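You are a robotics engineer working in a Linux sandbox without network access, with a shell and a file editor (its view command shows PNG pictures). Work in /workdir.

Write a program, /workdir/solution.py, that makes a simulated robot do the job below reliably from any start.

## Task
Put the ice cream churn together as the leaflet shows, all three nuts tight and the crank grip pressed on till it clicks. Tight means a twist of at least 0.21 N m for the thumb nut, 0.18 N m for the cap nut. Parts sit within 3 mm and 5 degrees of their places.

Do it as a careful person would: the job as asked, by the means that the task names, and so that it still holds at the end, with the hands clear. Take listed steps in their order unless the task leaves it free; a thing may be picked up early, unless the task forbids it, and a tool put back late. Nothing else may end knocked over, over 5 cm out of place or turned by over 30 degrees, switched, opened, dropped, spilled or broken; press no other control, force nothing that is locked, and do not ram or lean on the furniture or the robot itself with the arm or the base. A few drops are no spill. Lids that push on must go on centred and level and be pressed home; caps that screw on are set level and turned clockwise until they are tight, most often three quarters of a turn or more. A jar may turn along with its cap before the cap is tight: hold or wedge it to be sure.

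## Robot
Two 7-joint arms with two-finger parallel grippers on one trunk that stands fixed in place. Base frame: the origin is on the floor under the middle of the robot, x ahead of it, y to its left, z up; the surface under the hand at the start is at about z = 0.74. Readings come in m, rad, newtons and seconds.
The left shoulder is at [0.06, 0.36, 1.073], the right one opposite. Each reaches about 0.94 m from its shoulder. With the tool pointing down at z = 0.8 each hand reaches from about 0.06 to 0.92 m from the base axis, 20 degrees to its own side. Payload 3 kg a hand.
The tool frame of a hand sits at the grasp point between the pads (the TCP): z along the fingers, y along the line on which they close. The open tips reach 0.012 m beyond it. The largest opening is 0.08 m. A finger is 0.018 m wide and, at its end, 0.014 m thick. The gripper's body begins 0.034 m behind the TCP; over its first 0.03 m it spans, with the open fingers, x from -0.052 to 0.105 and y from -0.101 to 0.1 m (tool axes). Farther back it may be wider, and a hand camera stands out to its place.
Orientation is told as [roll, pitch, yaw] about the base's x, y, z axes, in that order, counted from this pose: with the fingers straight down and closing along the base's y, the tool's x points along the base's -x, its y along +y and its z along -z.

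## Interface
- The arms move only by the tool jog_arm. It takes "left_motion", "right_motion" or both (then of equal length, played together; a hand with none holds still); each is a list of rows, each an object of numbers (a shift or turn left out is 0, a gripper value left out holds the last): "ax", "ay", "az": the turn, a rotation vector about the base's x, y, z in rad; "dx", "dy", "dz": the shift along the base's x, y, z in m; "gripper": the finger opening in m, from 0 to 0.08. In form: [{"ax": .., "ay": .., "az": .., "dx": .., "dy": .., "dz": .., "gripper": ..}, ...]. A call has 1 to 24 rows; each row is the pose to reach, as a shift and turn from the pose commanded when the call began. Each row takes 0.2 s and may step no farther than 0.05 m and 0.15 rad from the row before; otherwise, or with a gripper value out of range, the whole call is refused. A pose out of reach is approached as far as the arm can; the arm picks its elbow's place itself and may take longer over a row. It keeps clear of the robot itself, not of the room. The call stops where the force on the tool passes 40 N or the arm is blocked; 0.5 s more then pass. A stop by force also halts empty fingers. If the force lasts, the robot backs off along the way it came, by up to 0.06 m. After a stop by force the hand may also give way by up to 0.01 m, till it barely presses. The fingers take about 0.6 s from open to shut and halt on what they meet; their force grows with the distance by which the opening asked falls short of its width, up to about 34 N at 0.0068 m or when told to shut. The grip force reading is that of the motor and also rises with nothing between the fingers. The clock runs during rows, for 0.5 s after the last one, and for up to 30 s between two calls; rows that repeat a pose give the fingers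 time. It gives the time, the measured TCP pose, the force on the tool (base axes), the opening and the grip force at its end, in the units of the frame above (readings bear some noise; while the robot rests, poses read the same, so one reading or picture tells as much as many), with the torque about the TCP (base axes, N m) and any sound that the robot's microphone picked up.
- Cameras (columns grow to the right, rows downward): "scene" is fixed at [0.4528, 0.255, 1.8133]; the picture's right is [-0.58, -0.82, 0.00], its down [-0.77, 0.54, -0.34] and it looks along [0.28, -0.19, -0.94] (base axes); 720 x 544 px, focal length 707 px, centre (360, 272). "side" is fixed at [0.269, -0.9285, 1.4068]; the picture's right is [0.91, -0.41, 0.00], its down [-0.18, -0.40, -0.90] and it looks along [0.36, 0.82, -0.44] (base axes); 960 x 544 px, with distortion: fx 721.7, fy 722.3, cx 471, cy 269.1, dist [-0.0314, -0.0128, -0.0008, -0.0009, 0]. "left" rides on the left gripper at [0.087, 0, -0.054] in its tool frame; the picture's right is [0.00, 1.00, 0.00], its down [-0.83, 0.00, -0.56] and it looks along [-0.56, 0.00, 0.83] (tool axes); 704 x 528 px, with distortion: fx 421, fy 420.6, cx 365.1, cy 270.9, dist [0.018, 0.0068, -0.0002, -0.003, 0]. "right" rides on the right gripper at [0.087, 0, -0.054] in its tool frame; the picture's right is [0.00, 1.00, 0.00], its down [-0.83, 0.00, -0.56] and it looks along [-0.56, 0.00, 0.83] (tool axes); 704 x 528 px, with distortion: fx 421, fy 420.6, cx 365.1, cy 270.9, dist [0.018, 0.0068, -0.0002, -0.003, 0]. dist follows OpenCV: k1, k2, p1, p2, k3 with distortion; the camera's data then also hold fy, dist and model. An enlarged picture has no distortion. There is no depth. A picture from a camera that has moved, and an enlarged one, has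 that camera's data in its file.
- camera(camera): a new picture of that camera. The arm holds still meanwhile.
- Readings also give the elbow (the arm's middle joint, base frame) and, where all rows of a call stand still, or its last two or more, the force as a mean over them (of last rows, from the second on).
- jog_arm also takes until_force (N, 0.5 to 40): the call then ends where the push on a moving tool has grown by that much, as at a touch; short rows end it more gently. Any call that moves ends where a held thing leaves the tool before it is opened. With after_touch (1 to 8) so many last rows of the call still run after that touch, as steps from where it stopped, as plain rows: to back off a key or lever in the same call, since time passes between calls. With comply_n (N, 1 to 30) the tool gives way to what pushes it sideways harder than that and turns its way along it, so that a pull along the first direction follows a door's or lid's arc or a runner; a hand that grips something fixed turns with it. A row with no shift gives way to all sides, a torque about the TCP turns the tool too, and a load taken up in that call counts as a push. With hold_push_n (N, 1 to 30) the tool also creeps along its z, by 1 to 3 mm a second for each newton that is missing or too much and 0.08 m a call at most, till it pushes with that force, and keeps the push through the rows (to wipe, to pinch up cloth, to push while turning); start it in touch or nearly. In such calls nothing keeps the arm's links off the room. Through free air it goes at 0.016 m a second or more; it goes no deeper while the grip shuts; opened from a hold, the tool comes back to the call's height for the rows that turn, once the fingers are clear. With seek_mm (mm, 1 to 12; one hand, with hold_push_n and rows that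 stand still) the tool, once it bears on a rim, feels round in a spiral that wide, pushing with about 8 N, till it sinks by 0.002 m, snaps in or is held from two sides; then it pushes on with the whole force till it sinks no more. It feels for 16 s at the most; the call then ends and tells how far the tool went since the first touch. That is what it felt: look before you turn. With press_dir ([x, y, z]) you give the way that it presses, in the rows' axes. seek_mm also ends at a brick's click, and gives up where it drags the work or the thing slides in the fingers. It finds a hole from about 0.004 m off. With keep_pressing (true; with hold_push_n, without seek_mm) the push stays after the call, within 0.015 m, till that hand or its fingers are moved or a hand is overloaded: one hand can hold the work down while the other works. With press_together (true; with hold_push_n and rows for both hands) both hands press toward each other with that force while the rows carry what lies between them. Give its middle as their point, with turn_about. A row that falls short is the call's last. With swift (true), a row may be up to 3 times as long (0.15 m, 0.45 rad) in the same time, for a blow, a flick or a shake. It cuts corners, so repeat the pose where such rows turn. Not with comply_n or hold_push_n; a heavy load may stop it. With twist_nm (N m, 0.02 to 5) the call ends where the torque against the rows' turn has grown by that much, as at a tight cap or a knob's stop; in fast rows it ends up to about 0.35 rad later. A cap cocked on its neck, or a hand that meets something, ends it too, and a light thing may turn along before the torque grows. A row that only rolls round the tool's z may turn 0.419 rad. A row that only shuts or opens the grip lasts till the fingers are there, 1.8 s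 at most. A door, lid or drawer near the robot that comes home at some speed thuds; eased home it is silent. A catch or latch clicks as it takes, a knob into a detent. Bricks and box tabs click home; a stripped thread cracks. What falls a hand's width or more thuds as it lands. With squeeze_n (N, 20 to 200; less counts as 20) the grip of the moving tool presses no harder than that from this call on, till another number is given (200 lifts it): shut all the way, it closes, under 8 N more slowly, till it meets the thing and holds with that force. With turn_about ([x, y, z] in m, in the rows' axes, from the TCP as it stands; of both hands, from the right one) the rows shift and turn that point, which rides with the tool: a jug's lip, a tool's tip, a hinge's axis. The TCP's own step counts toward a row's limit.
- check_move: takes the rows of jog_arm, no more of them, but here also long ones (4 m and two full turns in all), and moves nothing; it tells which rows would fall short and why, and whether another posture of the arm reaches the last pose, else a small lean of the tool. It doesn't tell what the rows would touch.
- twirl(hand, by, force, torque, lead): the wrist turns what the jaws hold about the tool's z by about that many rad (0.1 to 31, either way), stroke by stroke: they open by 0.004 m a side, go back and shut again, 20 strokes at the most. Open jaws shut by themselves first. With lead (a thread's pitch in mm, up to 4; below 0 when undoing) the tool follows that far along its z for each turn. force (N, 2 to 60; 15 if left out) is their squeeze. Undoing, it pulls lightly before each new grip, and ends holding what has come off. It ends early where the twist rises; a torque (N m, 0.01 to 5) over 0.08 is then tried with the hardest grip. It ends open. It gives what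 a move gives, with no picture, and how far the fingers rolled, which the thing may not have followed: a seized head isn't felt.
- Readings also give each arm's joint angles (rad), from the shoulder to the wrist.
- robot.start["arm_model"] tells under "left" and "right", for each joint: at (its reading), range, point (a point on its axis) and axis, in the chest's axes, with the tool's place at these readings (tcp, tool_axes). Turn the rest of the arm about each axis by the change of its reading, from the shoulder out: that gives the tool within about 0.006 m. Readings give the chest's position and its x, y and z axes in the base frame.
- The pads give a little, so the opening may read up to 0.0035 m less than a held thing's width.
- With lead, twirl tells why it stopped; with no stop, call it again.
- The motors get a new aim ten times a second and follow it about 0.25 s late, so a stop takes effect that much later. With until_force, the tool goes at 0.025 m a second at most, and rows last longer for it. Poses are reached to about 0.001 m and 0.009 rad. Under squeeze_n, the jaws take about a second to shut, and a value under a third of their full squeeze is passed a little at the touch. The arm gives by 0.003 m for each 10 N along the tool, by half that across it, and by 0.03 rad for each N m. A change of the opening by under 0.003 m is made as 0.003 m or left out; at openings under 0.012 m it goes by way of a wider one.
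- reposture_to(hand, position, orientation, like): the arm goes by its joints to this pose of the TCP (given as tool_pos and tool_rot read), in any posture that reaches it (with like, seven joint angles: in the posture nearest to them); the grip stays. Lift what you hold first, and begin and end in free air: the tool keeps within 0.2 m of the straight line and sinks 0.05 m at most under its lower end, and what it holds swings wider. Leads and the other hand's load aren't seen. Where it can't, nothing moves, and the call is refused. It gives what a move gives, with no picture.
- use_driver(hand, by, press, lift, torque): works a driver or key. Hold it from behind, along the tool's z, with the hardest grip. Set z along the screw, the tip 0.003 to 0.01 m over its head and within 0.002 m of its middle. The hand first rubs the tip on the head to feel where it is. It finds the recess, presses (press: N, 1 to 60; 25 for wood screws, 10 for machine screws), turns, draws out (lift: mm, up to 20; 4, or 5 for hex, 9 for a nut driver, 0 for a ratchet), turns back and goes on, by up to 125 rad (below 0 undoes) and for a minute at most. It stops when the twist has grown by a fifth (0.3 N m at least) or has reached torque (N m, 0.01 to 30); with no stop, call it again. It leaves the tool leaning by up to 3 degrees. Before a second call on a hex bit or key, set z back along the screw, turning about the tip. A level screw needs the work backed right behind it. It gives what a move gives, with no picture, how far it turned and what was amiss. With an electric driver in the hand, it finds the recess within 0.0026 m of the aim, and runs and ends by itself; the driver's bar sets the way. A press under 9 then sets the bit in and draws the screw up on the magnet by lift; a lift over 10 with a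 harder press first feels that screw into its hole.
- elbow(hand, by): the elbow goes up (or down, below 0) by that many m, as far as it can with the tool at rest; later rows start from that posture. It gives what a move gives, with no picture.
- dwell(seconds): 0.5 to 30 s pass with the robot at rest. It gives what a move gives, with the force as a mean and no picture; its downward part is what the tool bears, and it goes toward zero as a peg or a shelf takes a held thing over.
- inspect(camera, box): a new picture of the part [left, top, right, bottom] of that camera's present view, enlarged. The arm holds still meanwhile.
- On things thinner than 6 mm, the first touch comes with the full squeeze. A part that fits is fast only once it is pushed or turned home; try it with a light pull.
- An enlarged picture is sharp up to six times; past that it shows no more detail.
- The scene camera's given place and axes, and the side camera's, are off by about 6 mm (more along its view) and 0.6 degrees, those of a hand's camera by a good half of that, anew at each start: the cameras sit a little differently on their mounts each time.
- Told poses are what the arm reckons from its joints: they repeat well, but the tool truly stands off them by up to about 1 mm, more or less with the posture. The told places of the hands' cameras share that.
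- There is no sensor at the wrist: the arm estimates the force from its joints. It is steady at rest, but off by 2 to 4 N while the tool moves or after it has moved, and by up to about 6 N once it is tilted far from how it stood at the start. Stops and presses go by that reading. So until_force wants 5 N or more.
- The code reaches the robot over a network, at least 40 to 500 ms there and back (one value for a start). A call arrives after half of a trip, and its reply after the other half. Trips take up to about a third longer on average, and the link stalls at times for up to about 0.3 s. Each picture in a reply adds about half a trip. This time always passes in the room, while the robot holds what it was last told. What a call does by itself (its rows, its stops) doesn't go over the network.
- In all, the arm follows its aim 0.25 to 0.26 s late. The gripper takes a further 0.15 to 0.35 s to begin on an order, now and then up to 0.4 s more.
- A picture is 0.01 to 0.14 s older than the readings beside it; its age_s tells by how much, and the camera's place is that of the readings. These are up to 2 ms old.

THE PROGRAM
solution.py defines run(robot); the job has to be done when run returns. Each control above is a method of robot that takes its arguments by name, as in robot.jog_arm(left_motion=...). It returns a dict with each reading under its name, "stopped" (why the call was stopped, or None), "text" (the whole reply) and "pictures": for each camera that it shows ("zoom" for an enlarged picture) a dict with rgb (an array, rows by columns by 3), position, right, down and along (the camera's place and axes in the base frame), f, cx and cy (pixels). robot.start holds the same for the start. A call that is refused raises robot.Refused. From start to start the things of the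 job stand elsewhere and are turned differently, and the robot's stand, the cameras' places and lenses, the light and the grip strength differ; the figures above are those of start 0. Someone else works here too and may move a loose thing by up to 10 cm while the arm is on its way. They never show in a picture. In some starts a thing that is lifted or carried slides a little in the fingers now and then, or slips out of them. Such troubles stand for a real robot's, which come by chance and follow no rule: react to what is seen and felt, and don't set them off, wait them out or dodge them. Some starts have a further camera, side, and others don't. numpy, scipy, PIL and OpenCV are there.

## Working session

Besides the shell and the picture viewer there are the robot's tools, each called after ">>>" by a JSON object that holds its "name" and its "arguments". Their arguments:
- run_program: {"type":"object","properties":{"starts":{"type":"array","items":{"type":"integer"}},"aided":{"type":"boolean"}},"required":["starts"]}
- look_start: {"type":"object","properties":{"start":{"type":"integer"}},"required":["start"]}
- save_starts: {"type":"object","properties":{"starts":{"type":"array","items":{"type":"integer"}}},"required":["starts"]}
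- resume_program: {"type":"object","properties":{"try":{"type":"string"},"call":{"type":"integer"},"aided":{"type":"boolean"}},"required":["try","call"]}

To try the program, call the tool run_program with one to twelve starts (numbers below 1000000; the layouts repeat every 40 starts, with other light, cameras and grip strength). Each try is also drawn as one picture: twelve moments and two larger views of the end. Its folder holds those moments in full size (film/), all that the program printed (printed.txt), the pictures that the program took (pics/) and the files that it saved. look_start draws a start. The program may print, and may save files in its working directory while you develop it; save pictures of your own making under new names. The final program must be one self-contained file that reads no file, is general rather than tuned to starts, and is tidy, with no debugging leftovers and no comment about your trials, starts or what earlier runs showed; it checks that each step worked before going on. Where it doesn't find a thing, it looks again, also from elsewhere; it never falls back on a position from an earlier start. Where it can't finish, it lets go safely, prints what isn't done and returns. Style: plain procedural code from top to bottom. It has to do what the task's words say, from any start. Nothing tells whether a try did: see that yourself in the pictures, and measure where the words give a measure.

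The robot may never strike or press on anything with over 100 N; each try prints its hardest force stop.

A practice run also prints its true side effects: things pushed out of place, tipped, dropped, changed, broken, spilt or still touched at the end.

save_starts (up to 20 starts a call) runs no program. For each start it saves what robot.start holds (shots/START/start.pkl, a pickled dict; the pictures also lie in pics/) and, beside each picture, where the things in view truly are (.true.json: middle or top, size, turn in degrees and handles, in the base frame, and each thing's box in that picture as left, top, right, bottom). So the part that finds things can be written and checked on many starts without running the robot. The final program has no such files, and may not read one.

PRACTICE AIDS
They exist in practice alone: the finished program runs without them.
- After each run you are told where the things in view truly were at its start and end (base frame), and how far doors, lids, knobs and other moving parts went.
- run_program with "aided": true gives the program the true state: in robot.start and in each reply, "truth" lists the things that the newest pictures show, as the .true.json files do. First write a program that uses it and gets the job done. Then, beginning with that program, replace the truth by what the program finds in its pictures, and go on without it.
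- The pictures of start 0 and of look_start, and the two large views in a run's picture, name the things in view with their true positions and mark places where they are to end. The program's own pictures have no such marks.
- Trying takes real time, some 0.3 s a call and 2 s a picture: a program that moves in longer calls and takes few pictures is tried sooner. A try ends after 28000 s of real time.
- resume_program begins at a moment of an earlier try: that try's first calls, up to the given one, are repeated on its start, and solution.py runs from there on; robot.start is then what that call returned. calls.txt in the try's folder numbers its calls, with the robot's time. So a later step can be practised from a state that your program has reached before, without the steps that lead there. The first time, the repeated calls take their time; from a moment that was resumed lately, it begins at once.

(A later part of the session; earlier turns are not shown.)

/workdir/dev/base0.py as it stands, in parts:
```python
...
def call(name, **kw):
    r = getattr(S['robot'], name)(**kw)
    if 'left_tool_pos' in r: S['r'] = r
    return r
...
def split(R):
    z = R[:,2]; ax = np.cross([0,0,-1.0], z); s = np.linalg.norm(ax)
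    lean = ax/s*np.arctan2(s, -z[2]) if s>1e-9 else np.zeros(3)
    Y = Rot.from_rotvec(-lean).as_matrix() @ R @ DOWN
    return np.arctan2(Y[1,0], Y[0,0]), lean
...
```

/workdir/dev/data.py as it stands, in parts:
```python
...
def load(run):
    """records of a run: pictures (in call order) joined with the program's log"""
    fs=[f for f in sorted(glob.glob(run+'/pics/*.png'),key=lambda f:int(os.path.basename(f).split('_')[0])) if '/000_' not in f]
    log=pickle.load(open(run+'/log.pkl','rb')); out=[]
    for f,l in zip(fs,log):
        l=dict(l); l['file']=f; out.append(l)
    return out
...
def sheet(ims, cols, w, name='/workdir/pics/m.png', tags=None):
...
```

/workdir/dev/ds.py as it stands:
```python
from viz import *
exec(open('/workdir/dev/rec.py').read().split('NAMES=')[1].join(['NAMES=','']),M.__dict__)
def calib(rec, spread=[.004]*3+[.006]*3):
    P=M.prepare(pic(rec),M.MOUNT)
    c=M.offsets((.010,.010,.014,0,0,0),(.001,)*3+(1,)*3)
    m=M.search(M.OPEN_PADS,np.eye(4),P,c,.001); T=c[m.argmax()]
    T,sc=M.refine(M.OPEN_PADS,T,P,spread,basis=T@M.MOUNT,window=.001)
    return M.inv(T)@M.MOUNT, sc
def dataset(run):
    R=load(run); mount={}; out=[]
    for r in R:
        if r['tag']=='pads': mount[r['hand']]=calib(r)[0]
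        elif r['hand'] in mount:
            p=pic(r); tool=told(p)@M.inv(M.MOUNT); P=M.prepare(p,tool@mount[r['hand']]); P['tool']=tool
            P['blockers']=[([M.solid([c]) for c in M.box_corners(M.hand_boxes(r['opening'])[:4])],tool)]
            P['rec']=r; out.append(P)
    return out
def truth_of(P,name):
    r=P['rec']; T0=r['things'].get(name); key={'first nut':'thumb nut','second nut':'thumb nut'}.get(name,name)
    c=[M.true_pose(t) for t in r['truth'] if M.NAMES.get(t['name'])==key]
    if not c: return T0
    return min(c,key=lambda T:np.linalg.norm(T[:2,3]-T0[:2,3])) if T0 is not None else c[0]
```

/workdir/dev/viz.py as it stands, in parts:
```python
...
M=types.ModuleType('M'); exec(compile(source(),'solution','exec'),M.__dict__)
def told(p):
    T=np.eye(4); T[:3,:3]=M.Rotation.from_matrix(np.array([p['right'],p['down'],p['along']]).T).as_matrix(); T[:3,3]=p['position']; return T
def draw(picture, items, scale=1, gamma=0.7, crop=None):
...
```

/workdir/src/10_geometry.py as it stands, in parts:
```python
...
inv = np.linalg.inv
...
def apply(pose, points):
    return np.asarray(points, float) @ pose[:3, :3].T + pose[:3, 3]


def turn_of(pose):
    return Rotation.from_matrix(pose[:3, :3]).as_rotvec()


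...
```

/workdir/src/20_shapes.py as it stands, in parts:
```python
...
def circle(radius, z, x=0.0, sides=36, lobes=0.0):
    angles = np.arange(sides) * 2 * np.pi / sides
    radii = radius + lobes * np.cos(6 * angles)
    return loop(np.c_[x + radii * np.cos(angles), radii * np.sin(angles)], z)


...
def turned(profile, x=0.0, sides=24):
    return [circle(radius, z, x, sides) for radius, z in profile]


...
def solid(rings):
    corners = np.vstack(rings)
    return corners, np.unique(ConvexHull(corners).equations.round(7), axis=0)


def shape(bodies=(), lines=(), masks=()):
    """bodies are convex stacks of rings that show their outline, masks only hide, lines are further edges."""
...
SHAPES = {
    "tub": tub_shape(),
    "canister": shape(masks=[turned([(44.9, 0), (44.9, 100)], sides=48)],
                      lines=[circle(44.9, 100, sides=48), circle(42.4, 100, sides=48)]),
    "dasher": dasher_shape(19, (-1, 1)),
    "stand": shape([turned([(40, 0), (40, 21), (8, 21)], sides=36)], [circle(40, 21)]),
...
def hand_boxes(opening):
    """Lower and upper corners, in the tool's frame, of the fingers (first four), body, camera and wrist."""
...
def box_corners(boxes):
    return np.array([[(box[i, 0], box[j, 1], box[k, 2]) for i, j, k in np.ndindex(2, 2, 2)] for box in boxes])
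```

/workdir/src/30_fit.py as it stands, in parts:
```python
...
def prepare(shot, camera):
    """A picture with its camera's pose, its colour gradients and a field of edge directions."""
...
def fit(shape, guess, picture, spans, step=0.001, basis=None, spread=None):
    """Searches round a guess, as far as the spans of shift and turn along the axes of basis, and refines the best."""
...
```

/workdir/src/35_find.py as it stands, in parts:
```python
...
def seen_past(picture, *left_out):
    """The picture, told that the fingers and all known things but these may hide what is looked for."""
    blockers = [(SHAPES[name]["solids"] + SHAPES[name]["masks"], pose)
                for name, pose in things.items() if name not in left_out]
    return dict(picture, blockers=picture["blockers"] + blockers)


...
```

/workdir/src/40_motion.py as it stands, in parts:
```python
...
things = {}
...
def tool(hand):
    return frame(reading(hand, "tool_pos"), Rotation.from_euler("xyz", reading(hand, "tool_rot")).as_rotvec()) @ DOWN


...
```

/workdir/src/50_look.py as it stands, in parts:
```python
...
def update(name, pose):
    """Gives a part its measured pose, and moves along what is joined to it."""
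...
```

```bash
cd /workdir; for s in 12 4 11; do dev/pr 021_start$s 190 | grep -v 'near\|find' | head -24; done
```

```text
/workdir/runs/021_start12
0 t0 == place the tub 
3 t5 calibrate left 0.70 
7 t17 close tub 0.54 [736.0 160.0 740.0 y-86.7 t0.0] off=(0.9 -2.2 0.0)  ERR(1.0 0.0 0.0) 0.3
8 t17 plan tub tub 0.0000 [736.0 160.0 740.0 y-86.7 t0.0] shift=(0.0 0.0 0.0)  ERR(1.0 0.0 0.0) 0.3
8 t17 == seat the canister 
10 t23 close canister 0.87 [623.8 347.0 740.0 y0.0 t0.0] off=(1.7 -1.2 -0.0)  ERR(-0.2 -0.0 -0.0)
17 t33 pick canister 0.0041 [623.8 347.0 740.0 y0.0 t0.0] hand=left cost=-0.35 lean=0.0000 x=0.0000  ERR(-0.2 -0.0 -0.0)
20 t39 held canister 0.71 [739.8 155.5 857.4 y-56.8 t1.2] off=(-4.0 -0.1 1.8) turn=(-1.0 -26.2 -0.0)  ERR(3.8 -3.5 -0.6)
21 t39 track tub 0.59 [735.5 160.2 740.0 y-87.3 t0.0] off=(-0.5 0.2 0.0)  ERR(0.5 0.2 0.0) -0.3
29 t57 slide canister [735.9 160.3 762.8 y-57.3 t0.3] short=0.0089 force=(-1.5 -0.5 -0.2)  ERR(-0.1 1.3 -95.2)
35 t64 slide canister [736.6 158.9 762.4 y-57.3 t0.1] short=0.0083 force=(-0.5 0.8 -0.9)  ERR(0.6 -0.1 -95.6)
41 t72 slide canister [736.7 160.1 762.3 y-57.4 t0.4] short=0.0080 force=(1.0 -0.2 -1.2)  ERR(0.7 1.1 -95.7)
47 t79 slide canister [736.7 160.7 762.7 y-57.0 t0.4] short=0.0084 force=(-0.7 -0.1 -0.7)  ERR(0.7 1.7 -95.3)
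53 t86 slide canister [735.0 161.1 763.1 y-57.4 t0.1] short=0.0090 force=(0.3 1.2 -3.1)  ERR(-1.0 2.1 -94.9)
59 t92 slide canister [733.2 159.4 763.3 y-57.1 t0.5] short=0.0096 force=(-0.5 0.3 -2.3)  ERR(-2.8 0.4 -94.7)
65 t100 slide canister [735.6 159.0 762.4 y-57.4 t0.1] short=0.0083 force=(1.2 0.6 -1.5)  ERR(-0.4 0.0 -95.6)
69 t106 slide canister [737.4 158.4 761.6 y-57.3 t0.3] short=0.0074 force=(0.2 0.4 -1.6)  ERR(1.4 -0.6 -96.4)
73 t111 slide canister [737.8 158.5 761.4 y-57.2 t0.1] short=0.0073 force=(-0.4 -0.3 -0.3)  ERR(1.8 -0.5 -96.6)
79 t119 slide canister [738.3 161.2 762.1 y-57.1 t0.4] short=0.0078 force=(-1.4 -0.2 0.5)  ERR(2.3 2.2 -95.9)
85 t126 slide canister [737.5 161.3 762.4 y-57.2 t0.5] short=0.0080 force=(0.8 0.8 0.2)  ERR(1.5 2.3 -95.6)
89 t132 slide canister [736.3 162.3 762.5 y-57.2 t0.2] short=0.0083 force=(-0.2 0.3 -2.8)  ERR(0.3 3.3 -95.5)
95 t139 slide canister [734.7 161.7 762.8 y-57.2 t0.2] short=0.0087 force=(-0.3 -0.7 -2.3)  ERR(-1.3 2.7 -95.2)
101 t146 slide canister [732.2 161.3 763.5 y-57.7 t0.3] short=0.0096 force=(-0.4 -1.0 -2.4)  ERR(-3.8 2.3 -94.5)
/workdir/runs/021_start4
0 t0 == place the tub 
3 t6 calibrate left 0.75 
7 t18 close tub 0.58 [787.5 160.8 740.0 y-82.6 t0.0] off=(-0.5 1.0 0.0)  ERR(0.5 -1.2 0.0) 0.4
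8 t18 plan tub tub 5.30 [787.5 220.8 740.0 y-82.6 t0.0] shift=(0.0 60.0 0.0)  ERR(0.5 58.8 0.0) 0.4
10 t25 close tub 0.62 [788.5 163.8 740.0 y-82.4 t0.0] off=(1.0 3.0 0.0)  ERR(1.5 1.8 0.0) 0.6
16 t33 pick tub 0.0121 [788.5 163.8 740.0 y-82.4 t0.0] hand=left cost=1.60 lean=0.15 x=-0.0569  ERR(1.5 1.8 0.0) 0.6
21 t44 close tub 0.56 [788.2 221.4 740.0 y-80.7 t0.0] off=(-0.3 1.3 0.0)  ERR(1.2 -1.6 0.0) 0.3
22 t44 plan tub tub 0.0000 [788.2 221.4 740.0 y-80.7 t0.0] shift=(0.0 0.0 0.0)  ERR(1.2 -1.6 0.0) 0.3
22 t44 == seat the canister 
24 t51 close canister 0.22 [585.1 248.4 740.0 y-0.0 t0.0] off=(-12.2 -6.0 -0.0)  ERR(-13.9 52.4 -0.0)
29 t60 close canister 0.66 [601.1 160.1 740.0 y-0.0 t0.0] off=(0.3 -0.8 -0.0)  ERR(0.1 -1.9 -0.0)
36 t69 pick canister 0.0039 [601.1 160.1 740.0 y-0.0 t0.0] hand=left cost=-0.32 lean=0.0000 x=0.0000  ERR(0.1 -1.9 -0.0)
39 t74 held canister 0.76 [791.7 216.6 855.4 y-50.6 t1.7] off=(-4.0 -0.1 2.8) turn=(-0.3 -27.5 -0.1)  ERR(4.7 -5.4 -1.6)
40 t74 track tub 0.67 [788.4 221.6 740.0 y-82.2 t0.0] off=(0.1 0.1 0.0)  ERR(1.4 -1.4 0.0) -1.2
49 t93 slide canister [790.9 220.0 759.5 y-52.4 t0.4] short=0.0054 force=(1.7 -2.8 -1.3)  ERR(3.9 -2.0 -97.5)
56 t102 slide canister [790.9 219.8 759.8 y-52.2 t0.5] short=0.0056 force=(2.6 -2.3 -0.6)  ERR(3.9 -2.2 -97.2)
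61 t107 slide canister [789.2 222.2 762.3 y-51.9 t0.4] short=0.0081 force=(2.4 -0.8 1.1)  ERR(2.2 0.2 -94.7)
67 t115 slide canister [789.8 221.8 761.6 y-52.4 t0.2] short=0.0075 force=(3.1 -2.1 -0.3)  ERR(2.8 -0.2 -95.4)
72 t121 slide canister [787.6 222.7 762.3 y-52.0 t0.3] short=0.0083 force=(0.7 -1.4 -2.2)  ERR(0.6 0.7 -94.7)
78 t128 slide canister [787.4 220.5 762.2 y-52.4 t0.2] short=0.0084 force=(2.6 -0.7 -1.6)  ERR(0.4 -1.5 -94.8)
83 t135 slide canister [789.3 219.7 760.6 y-52.5 t0.4] short=0.0064 force=(2.7 -1.9 -0.5)  ERR(2.3 -2.3 -96.4)
89 t142 slide canister [790.8 218.5 759.0 y-52.3 t0.4] short=0.0049 force=(4.5 -2.7 0.2)  ERR(3.8 -3.5 -98.0)
95 t149 slide canister [791.4 219.4 759.2 y-52.5 t0.4] short=0.0050 force=(3.3 -1.9 -0.5)  ERR(4.4 -2.6 -97.8)
/workdir/runs/021_start11
0 t0 == place the tub 
3 t5 calibrate left 0.76 
7 t17 close tub 0.57 [795.5 131.7 740.0 y-86.0 t0.0] off=(-1.3 0.3 0.0)  ERR(0.5 -1.3 0.0) 0.0
8 t17 plan tub tub 1.51 [775.5 151.7 740.0 y-86.0 t0.0] shift=(-20.0 20.0 0.0)  ERR(-19.5 18.7 0.0) 0.0
10 t23 close tub 0.61 [794.0 129.8 740.0 y-87.4 t0.0] off=(-1.5 -1.8 0.0)  ERR(-1.0 -3.2 0.0) -1.4
17 t31 pick tub 0.0103 [794.0 129.8 740.0 y-87.4 t0.0] hand=left cost=0.58 lean=0.0000 x=-0.0208  ERR(-1.0 -3.2 0.0) -1.4
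22 t42 close tub 0.56 [772.1 142.9 740.0 y-91.9 t0.0] off=(-3.2 -2.8 0.0)  ERR(0.1 -0.1 0.0) 0.1
23 t42 plan tub tub 0.0000 [772.1 142.9 740.0 y-91.9 t0.0] shift=(0.0 0.0 0.0)  ERR(0.1 -0.1 0.0) 0.1
23 t42 == seat the canister 
25 t47 close canister 0.90 [617.3 288.8 740.0 y0.0 t0.0] off=(0.1 0.7 -0.0)  ERR(0.3 -1.2 -0.0)
32 t56 pick canister 0.0036 [617.3 288.8 740.0 y0.0 t0.0] hand=left cost=-0.34 lean=0.0000 x=0.0000  ERR(0.3 -1.2 -0.0)
35 t62 held canister 0.69 [774.7 139.9 855.7 y-61.8 t0.3] off=(-3.7 0.0 3.7) turn=(0.8 0.8 -0.3)  ERR(2.7 -3.1 -3.3)
36 t62 track tub 0.63 [771.8 141.6 740.0 y-92.2 t0.0] off=(-0.3 -1.3 0.0)  ERR(-0.2 -1.4 0.0) -0.2
44 t80 slide canister [773.1 140.9 750.8 y-62.1 t0.3] short=-0.0035 force=(2.9 0.2 2.1)  ERR(1.1 -2.1 -108.2)
47 t83 confirm canister 0.80 [770.3 142.9 754.0 y-62.2 t0.0] off=(-1.5 1.3 -0.0)  ERR(-0.7 -0.1 -0.0)
47 t83 == seat the dasher 
49 t86 close dasher 0.73 [813.0 341.6 744.0 y128.9 t0.0] off=(-0.9 0.4 -0.0)  ERR(-0.0 -0.4 -0.0) -0.1
56 t94 pick dasher 0.0137 [813.0 341.6 744.0 y128.9 t0.0] hand=left cost=-0.17 lean=0.0000 x=0.0000  ERR(-0.0 -0.4 -0.0) -0.1
58 t99 LOST dasher 0.0044 
Traceback (most recent call last):
  File "solution.py", line 1422, in run
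    note('== '+title); step()
                       ~~~~^^
```

```bash
cd /workdir; tail -4 runs/021_start11/calls.txt | cut -c1-300; cat > dev/ov.py <<'E'
"""dev/ov.py run cols width call...: overlays of the noted poses on the pictures of these calls"""
import sys; sys.path.insert(0,'/workdir/dev')
from ds import *
def picture(r):
    p=pic(r); tool=told(p)@M.inv(M.MOUNT); P=M.prepare(p,tool@r['mount']); P['tool']=tool
    P['blockers']=[([M.solid([c]) for c in M.box_corners(M.hand_boxes(r['opening'])[:4])],tool)]
    M.things.clear(); M.things.update(r['things'])
    for h,(n,G) in r['held'].items():
        if h==r['hand']: M.things[n]=tool@G
    return P
def records(run):
    run=glob.glob('/workdir/runs/'+run+'*')[0] if not run.startswith('/') else run
    return {int(os.path.basename(r['file']).split('_')[0]):r for r in load(run)}
if __name__=='__main__':
    ims=[];tags=[]
    for a in sys.argv[3:]:
        if 'start' in a: R=records(a); run=a; continue
        r=R[int(a)]; P=picture(r); items=[]; tag=run[4:]+':'+a
        for n,k in r.get('notes',[]):
            T=[v for v in n if isinstance(v,np.ndarray) and v.shape==(4,4)]
            if T and n[0] in ('held','track','close','confirm','crank','shaft','stud'):
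                items.append((M.SHAFT if n[0]=='shaft' else M.STUD if n[0]=='stud' else M.SHAPES[n[1]],T[0])); tag+=' %s %s %.2f'%n[:3]; name=n[1]
        if items: P=M.seen_past(P,name,*(['tub'] if 'stud' in tag else []))
        ims.append(draw(P,items)); tags.append(tag)
    sheet(ims,int(sys.argv[1]),int(sys.argv[2]),tags=tags)
E
python3 dev/ov.py 2 700 021_start12 20 21 021_start11 35 47
```

```text
55 92.9 s jog_arm
56 94.1 s jog_arm
57 95.6 s jog_arm
58 99.4 s jog_armTraceback (most recent call last):
  File "/workdir/dev/ov.py", line 18, in <module>
    r=R[int(a)]; P=picture(r); items=[]; tag=run[4:]+':'+a
      ~^^^^^^^^
KeyError: 20
```

View /workdir/pics/m.png

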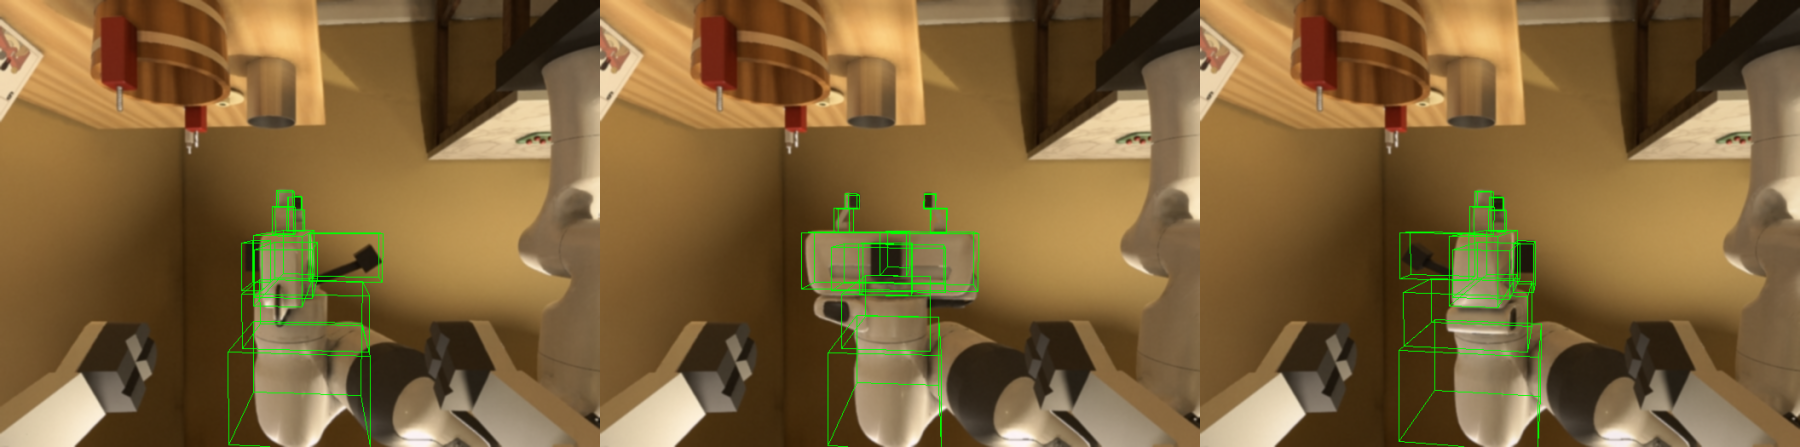

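View /workdir/runs/021_start11/film.png

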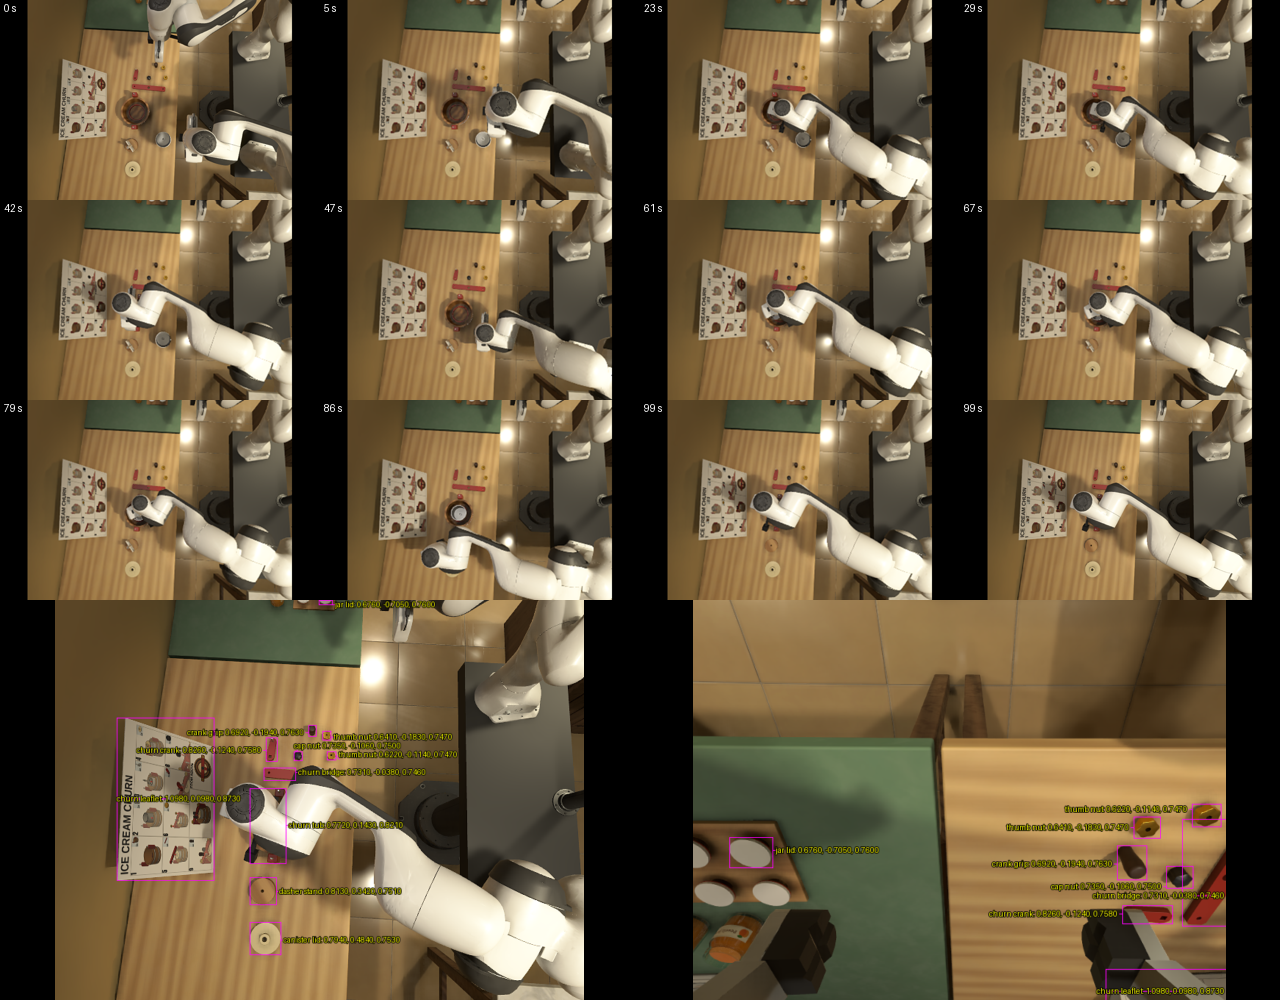

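```bash
cd /workdir; sed -i "s/return {int(os.path.basename(r\['file'\]).split('_')\[0\]):r for r in load(run)}/return {r['call']:r for r in load(run)}/" dev/ov.py; python3 dev/ov.py 2 700 021_start12 20 21 021_start11 35 47
```

```text
(no output)
```

View /workdir/pics/m.png

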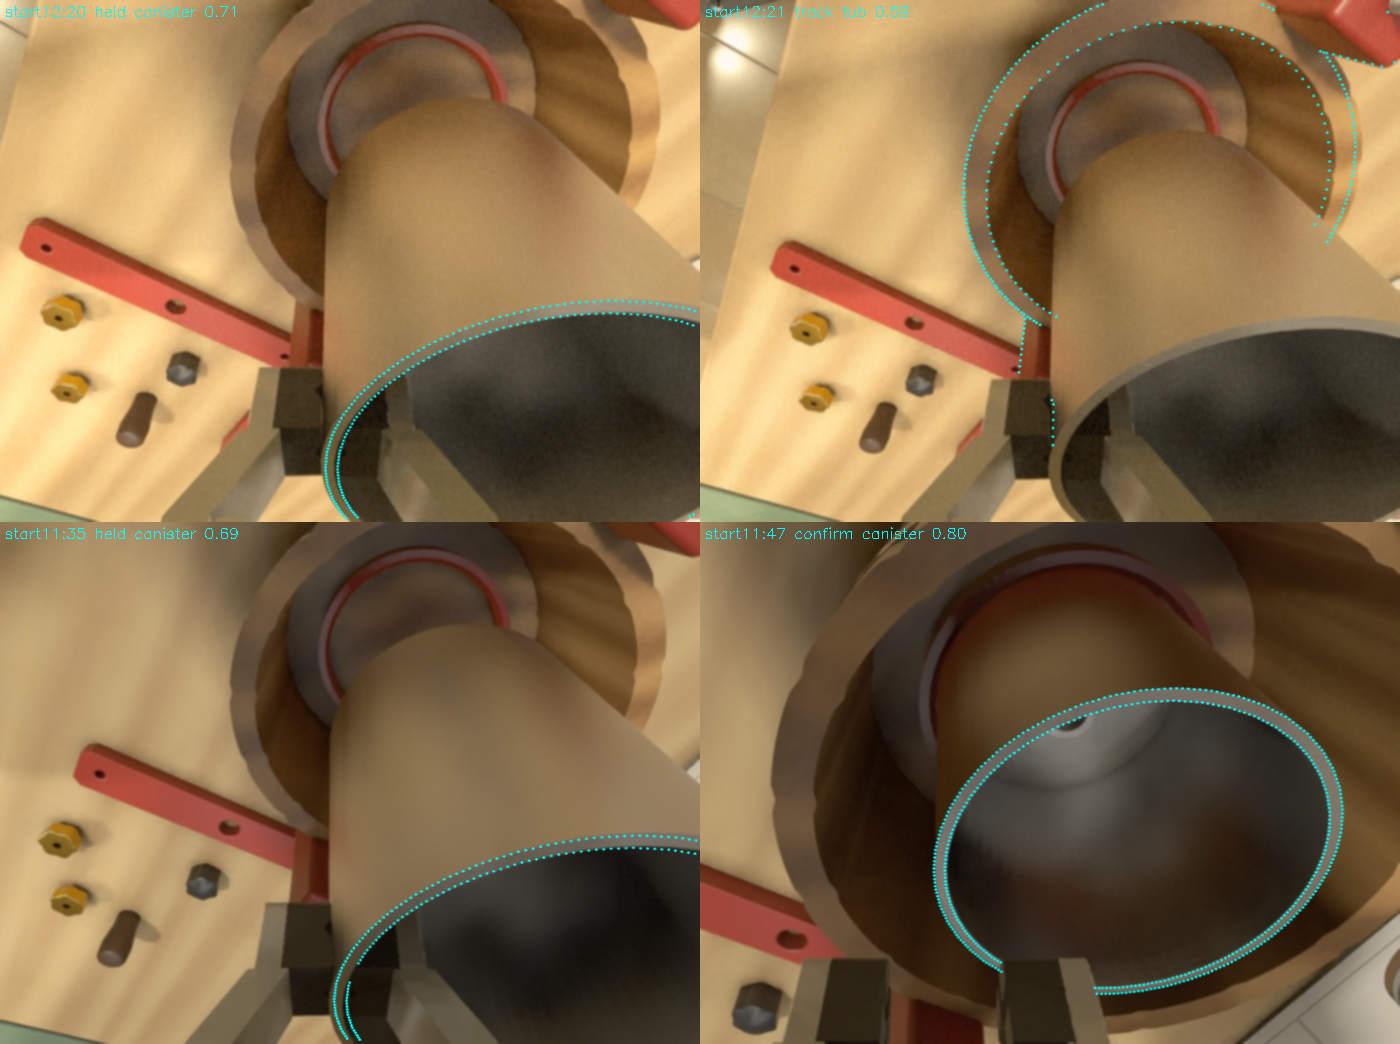

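```bash
cd /workdir; cat > /tmp/t3.py <<'E'
import sys; sys.path.insert(0,'/workdir/dev')
from ov import *
full=M.shape([M.turned([(44.9,0),(44.9,100)],sides=48)],[M.circle(44.9,100,sides=48),M.circle(42.4,100,sides=48)])
ims=[]
for run,c in (('021_start12',20),('021_start4',39),('021_start11',35)):
    r=records(run)[c]; P=picture(r); G=r['held']['left'][1]; T0=P['tool']@G
    tr=[t for t in r['truth'] if t['name']=='churn canister'][0]
    print(run,'nominal-true',((M.apply(T0,(0,0,.05))-tr['centre'])*1000).round(1),tr['tilt'],'tool frame',((M.apply(T0,(0,0,.05))-tr['centre'])@P['tool'][:3,:3]*1000).round(1))
    for sh in (M.SHAPES['canister'],full):
        for sp in ((.0005,.0002,.002,.005,.02,.005),(.0005,.0005,.002,.02,.02,.005),(.001,.001,.002,.03,.03,.005)):
            T,sc=M.fit(sh,T0,M.seen_past(P,'canister'),(0,0,.01,0,.15,0),basis=P['tool'],spread=sp)
            ch=M.inv(P['tool'])@T@M.inv(G)
            print('   %.2f'%sc,((M.apply(T,(0,0,.05))-tr['centre'])*1000).round(1),(ch[:3,3]*1000).round(1),(M.turn_of(ch)*1000).round())
    ims.append(draw(P,[(full,T)]))
sheet(ims,3,600)
E
python3 /tmp/t3.py
```

```text
021_start12 nominal-true [0.4 1.6 0.2] 1 tool frame [ 1.2  1.2 -0.2]
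   0.68 [-0.5  3.1 -1.3] [-0.1 -0.1  1.6] [-3. 44.  0.]
   0.76 [-0.7  2.7 -0.9] [-0.1 -0.5  1.2] [-2. 38.  0.]
   0.78 [-0.8  2.3 -0.9] [-0.3 -0.6  1.2] [ 0. 36.  0.]
   0.50 [0.5 1.2 0.5] [-0.2 -0.1 -0.4] [ 2. -4.  1.]
   0.74 [0.1 0.7 0.1] [-0.6 -0.8  0.1] [-0.  4.  3.]
   0.77 [ 0.2  0.6 -0.3] [-1.  -0.8  0.5] [-1.  8.  1.]
021_start4 nominal-true [ 0.8 -0.1  1.2] 1 tool frame [-0.6  0.6 -1.2]
   0.79 [ 0.1  0.7 -1.1] [-0.1 -0.1  2.3] [-1. 28.  0.]
   0.94 [ 0.2 -0.2  0. ] [-0.  -0.7  1.2] [-1.  9.  0.]
   0.94 [ 0.2 -0.4 -0.1] [-0.2 -0.7  1.2] [0. 9. 0.]
   0.54 [ 1.2 -1.   0. ] [-0.5 -0.3  1.1] [ 2. -7.  2.]
   0.84 [ 0.2 -1.3  0.5] [-0.2 -1.   0.4] [ 6. -6.  1.]
   0.84 [ 0.2 -1.3  0.4] [-0.4 -1.   0.5] [ 5. -5.  0.]
021_start11 nominal-true [0.9 0.4 0.4] 0 tool frame [-0.1  0.9 -0.4]
   0.76 [-0.   2.  -2.2] [-0.  -0.   2.7] [ 0. 44. -0.]
   0.78 [-0.3  1.4 -1.8] [-0.  -0.4  2.1] [ 3. 36. -0.]
   0.94 [-0.3 -0.  -0.7] [-0.2 -1.   0.8] [ 5. 11.  0.]
   0.58 [ 0.9 -0.6 -0.6] [-0.5 -0.2  0.8] [ 5. -6.  2.]
   0.86 [-0.  -0.7  0.2] [-0.2 -1.1  0.1] [ 4. -7.  1.]
   0.85 [-0.1 -0.7  0.4] [-0.1 -1.3 -0.1] [ 2. -8.  0.]
```

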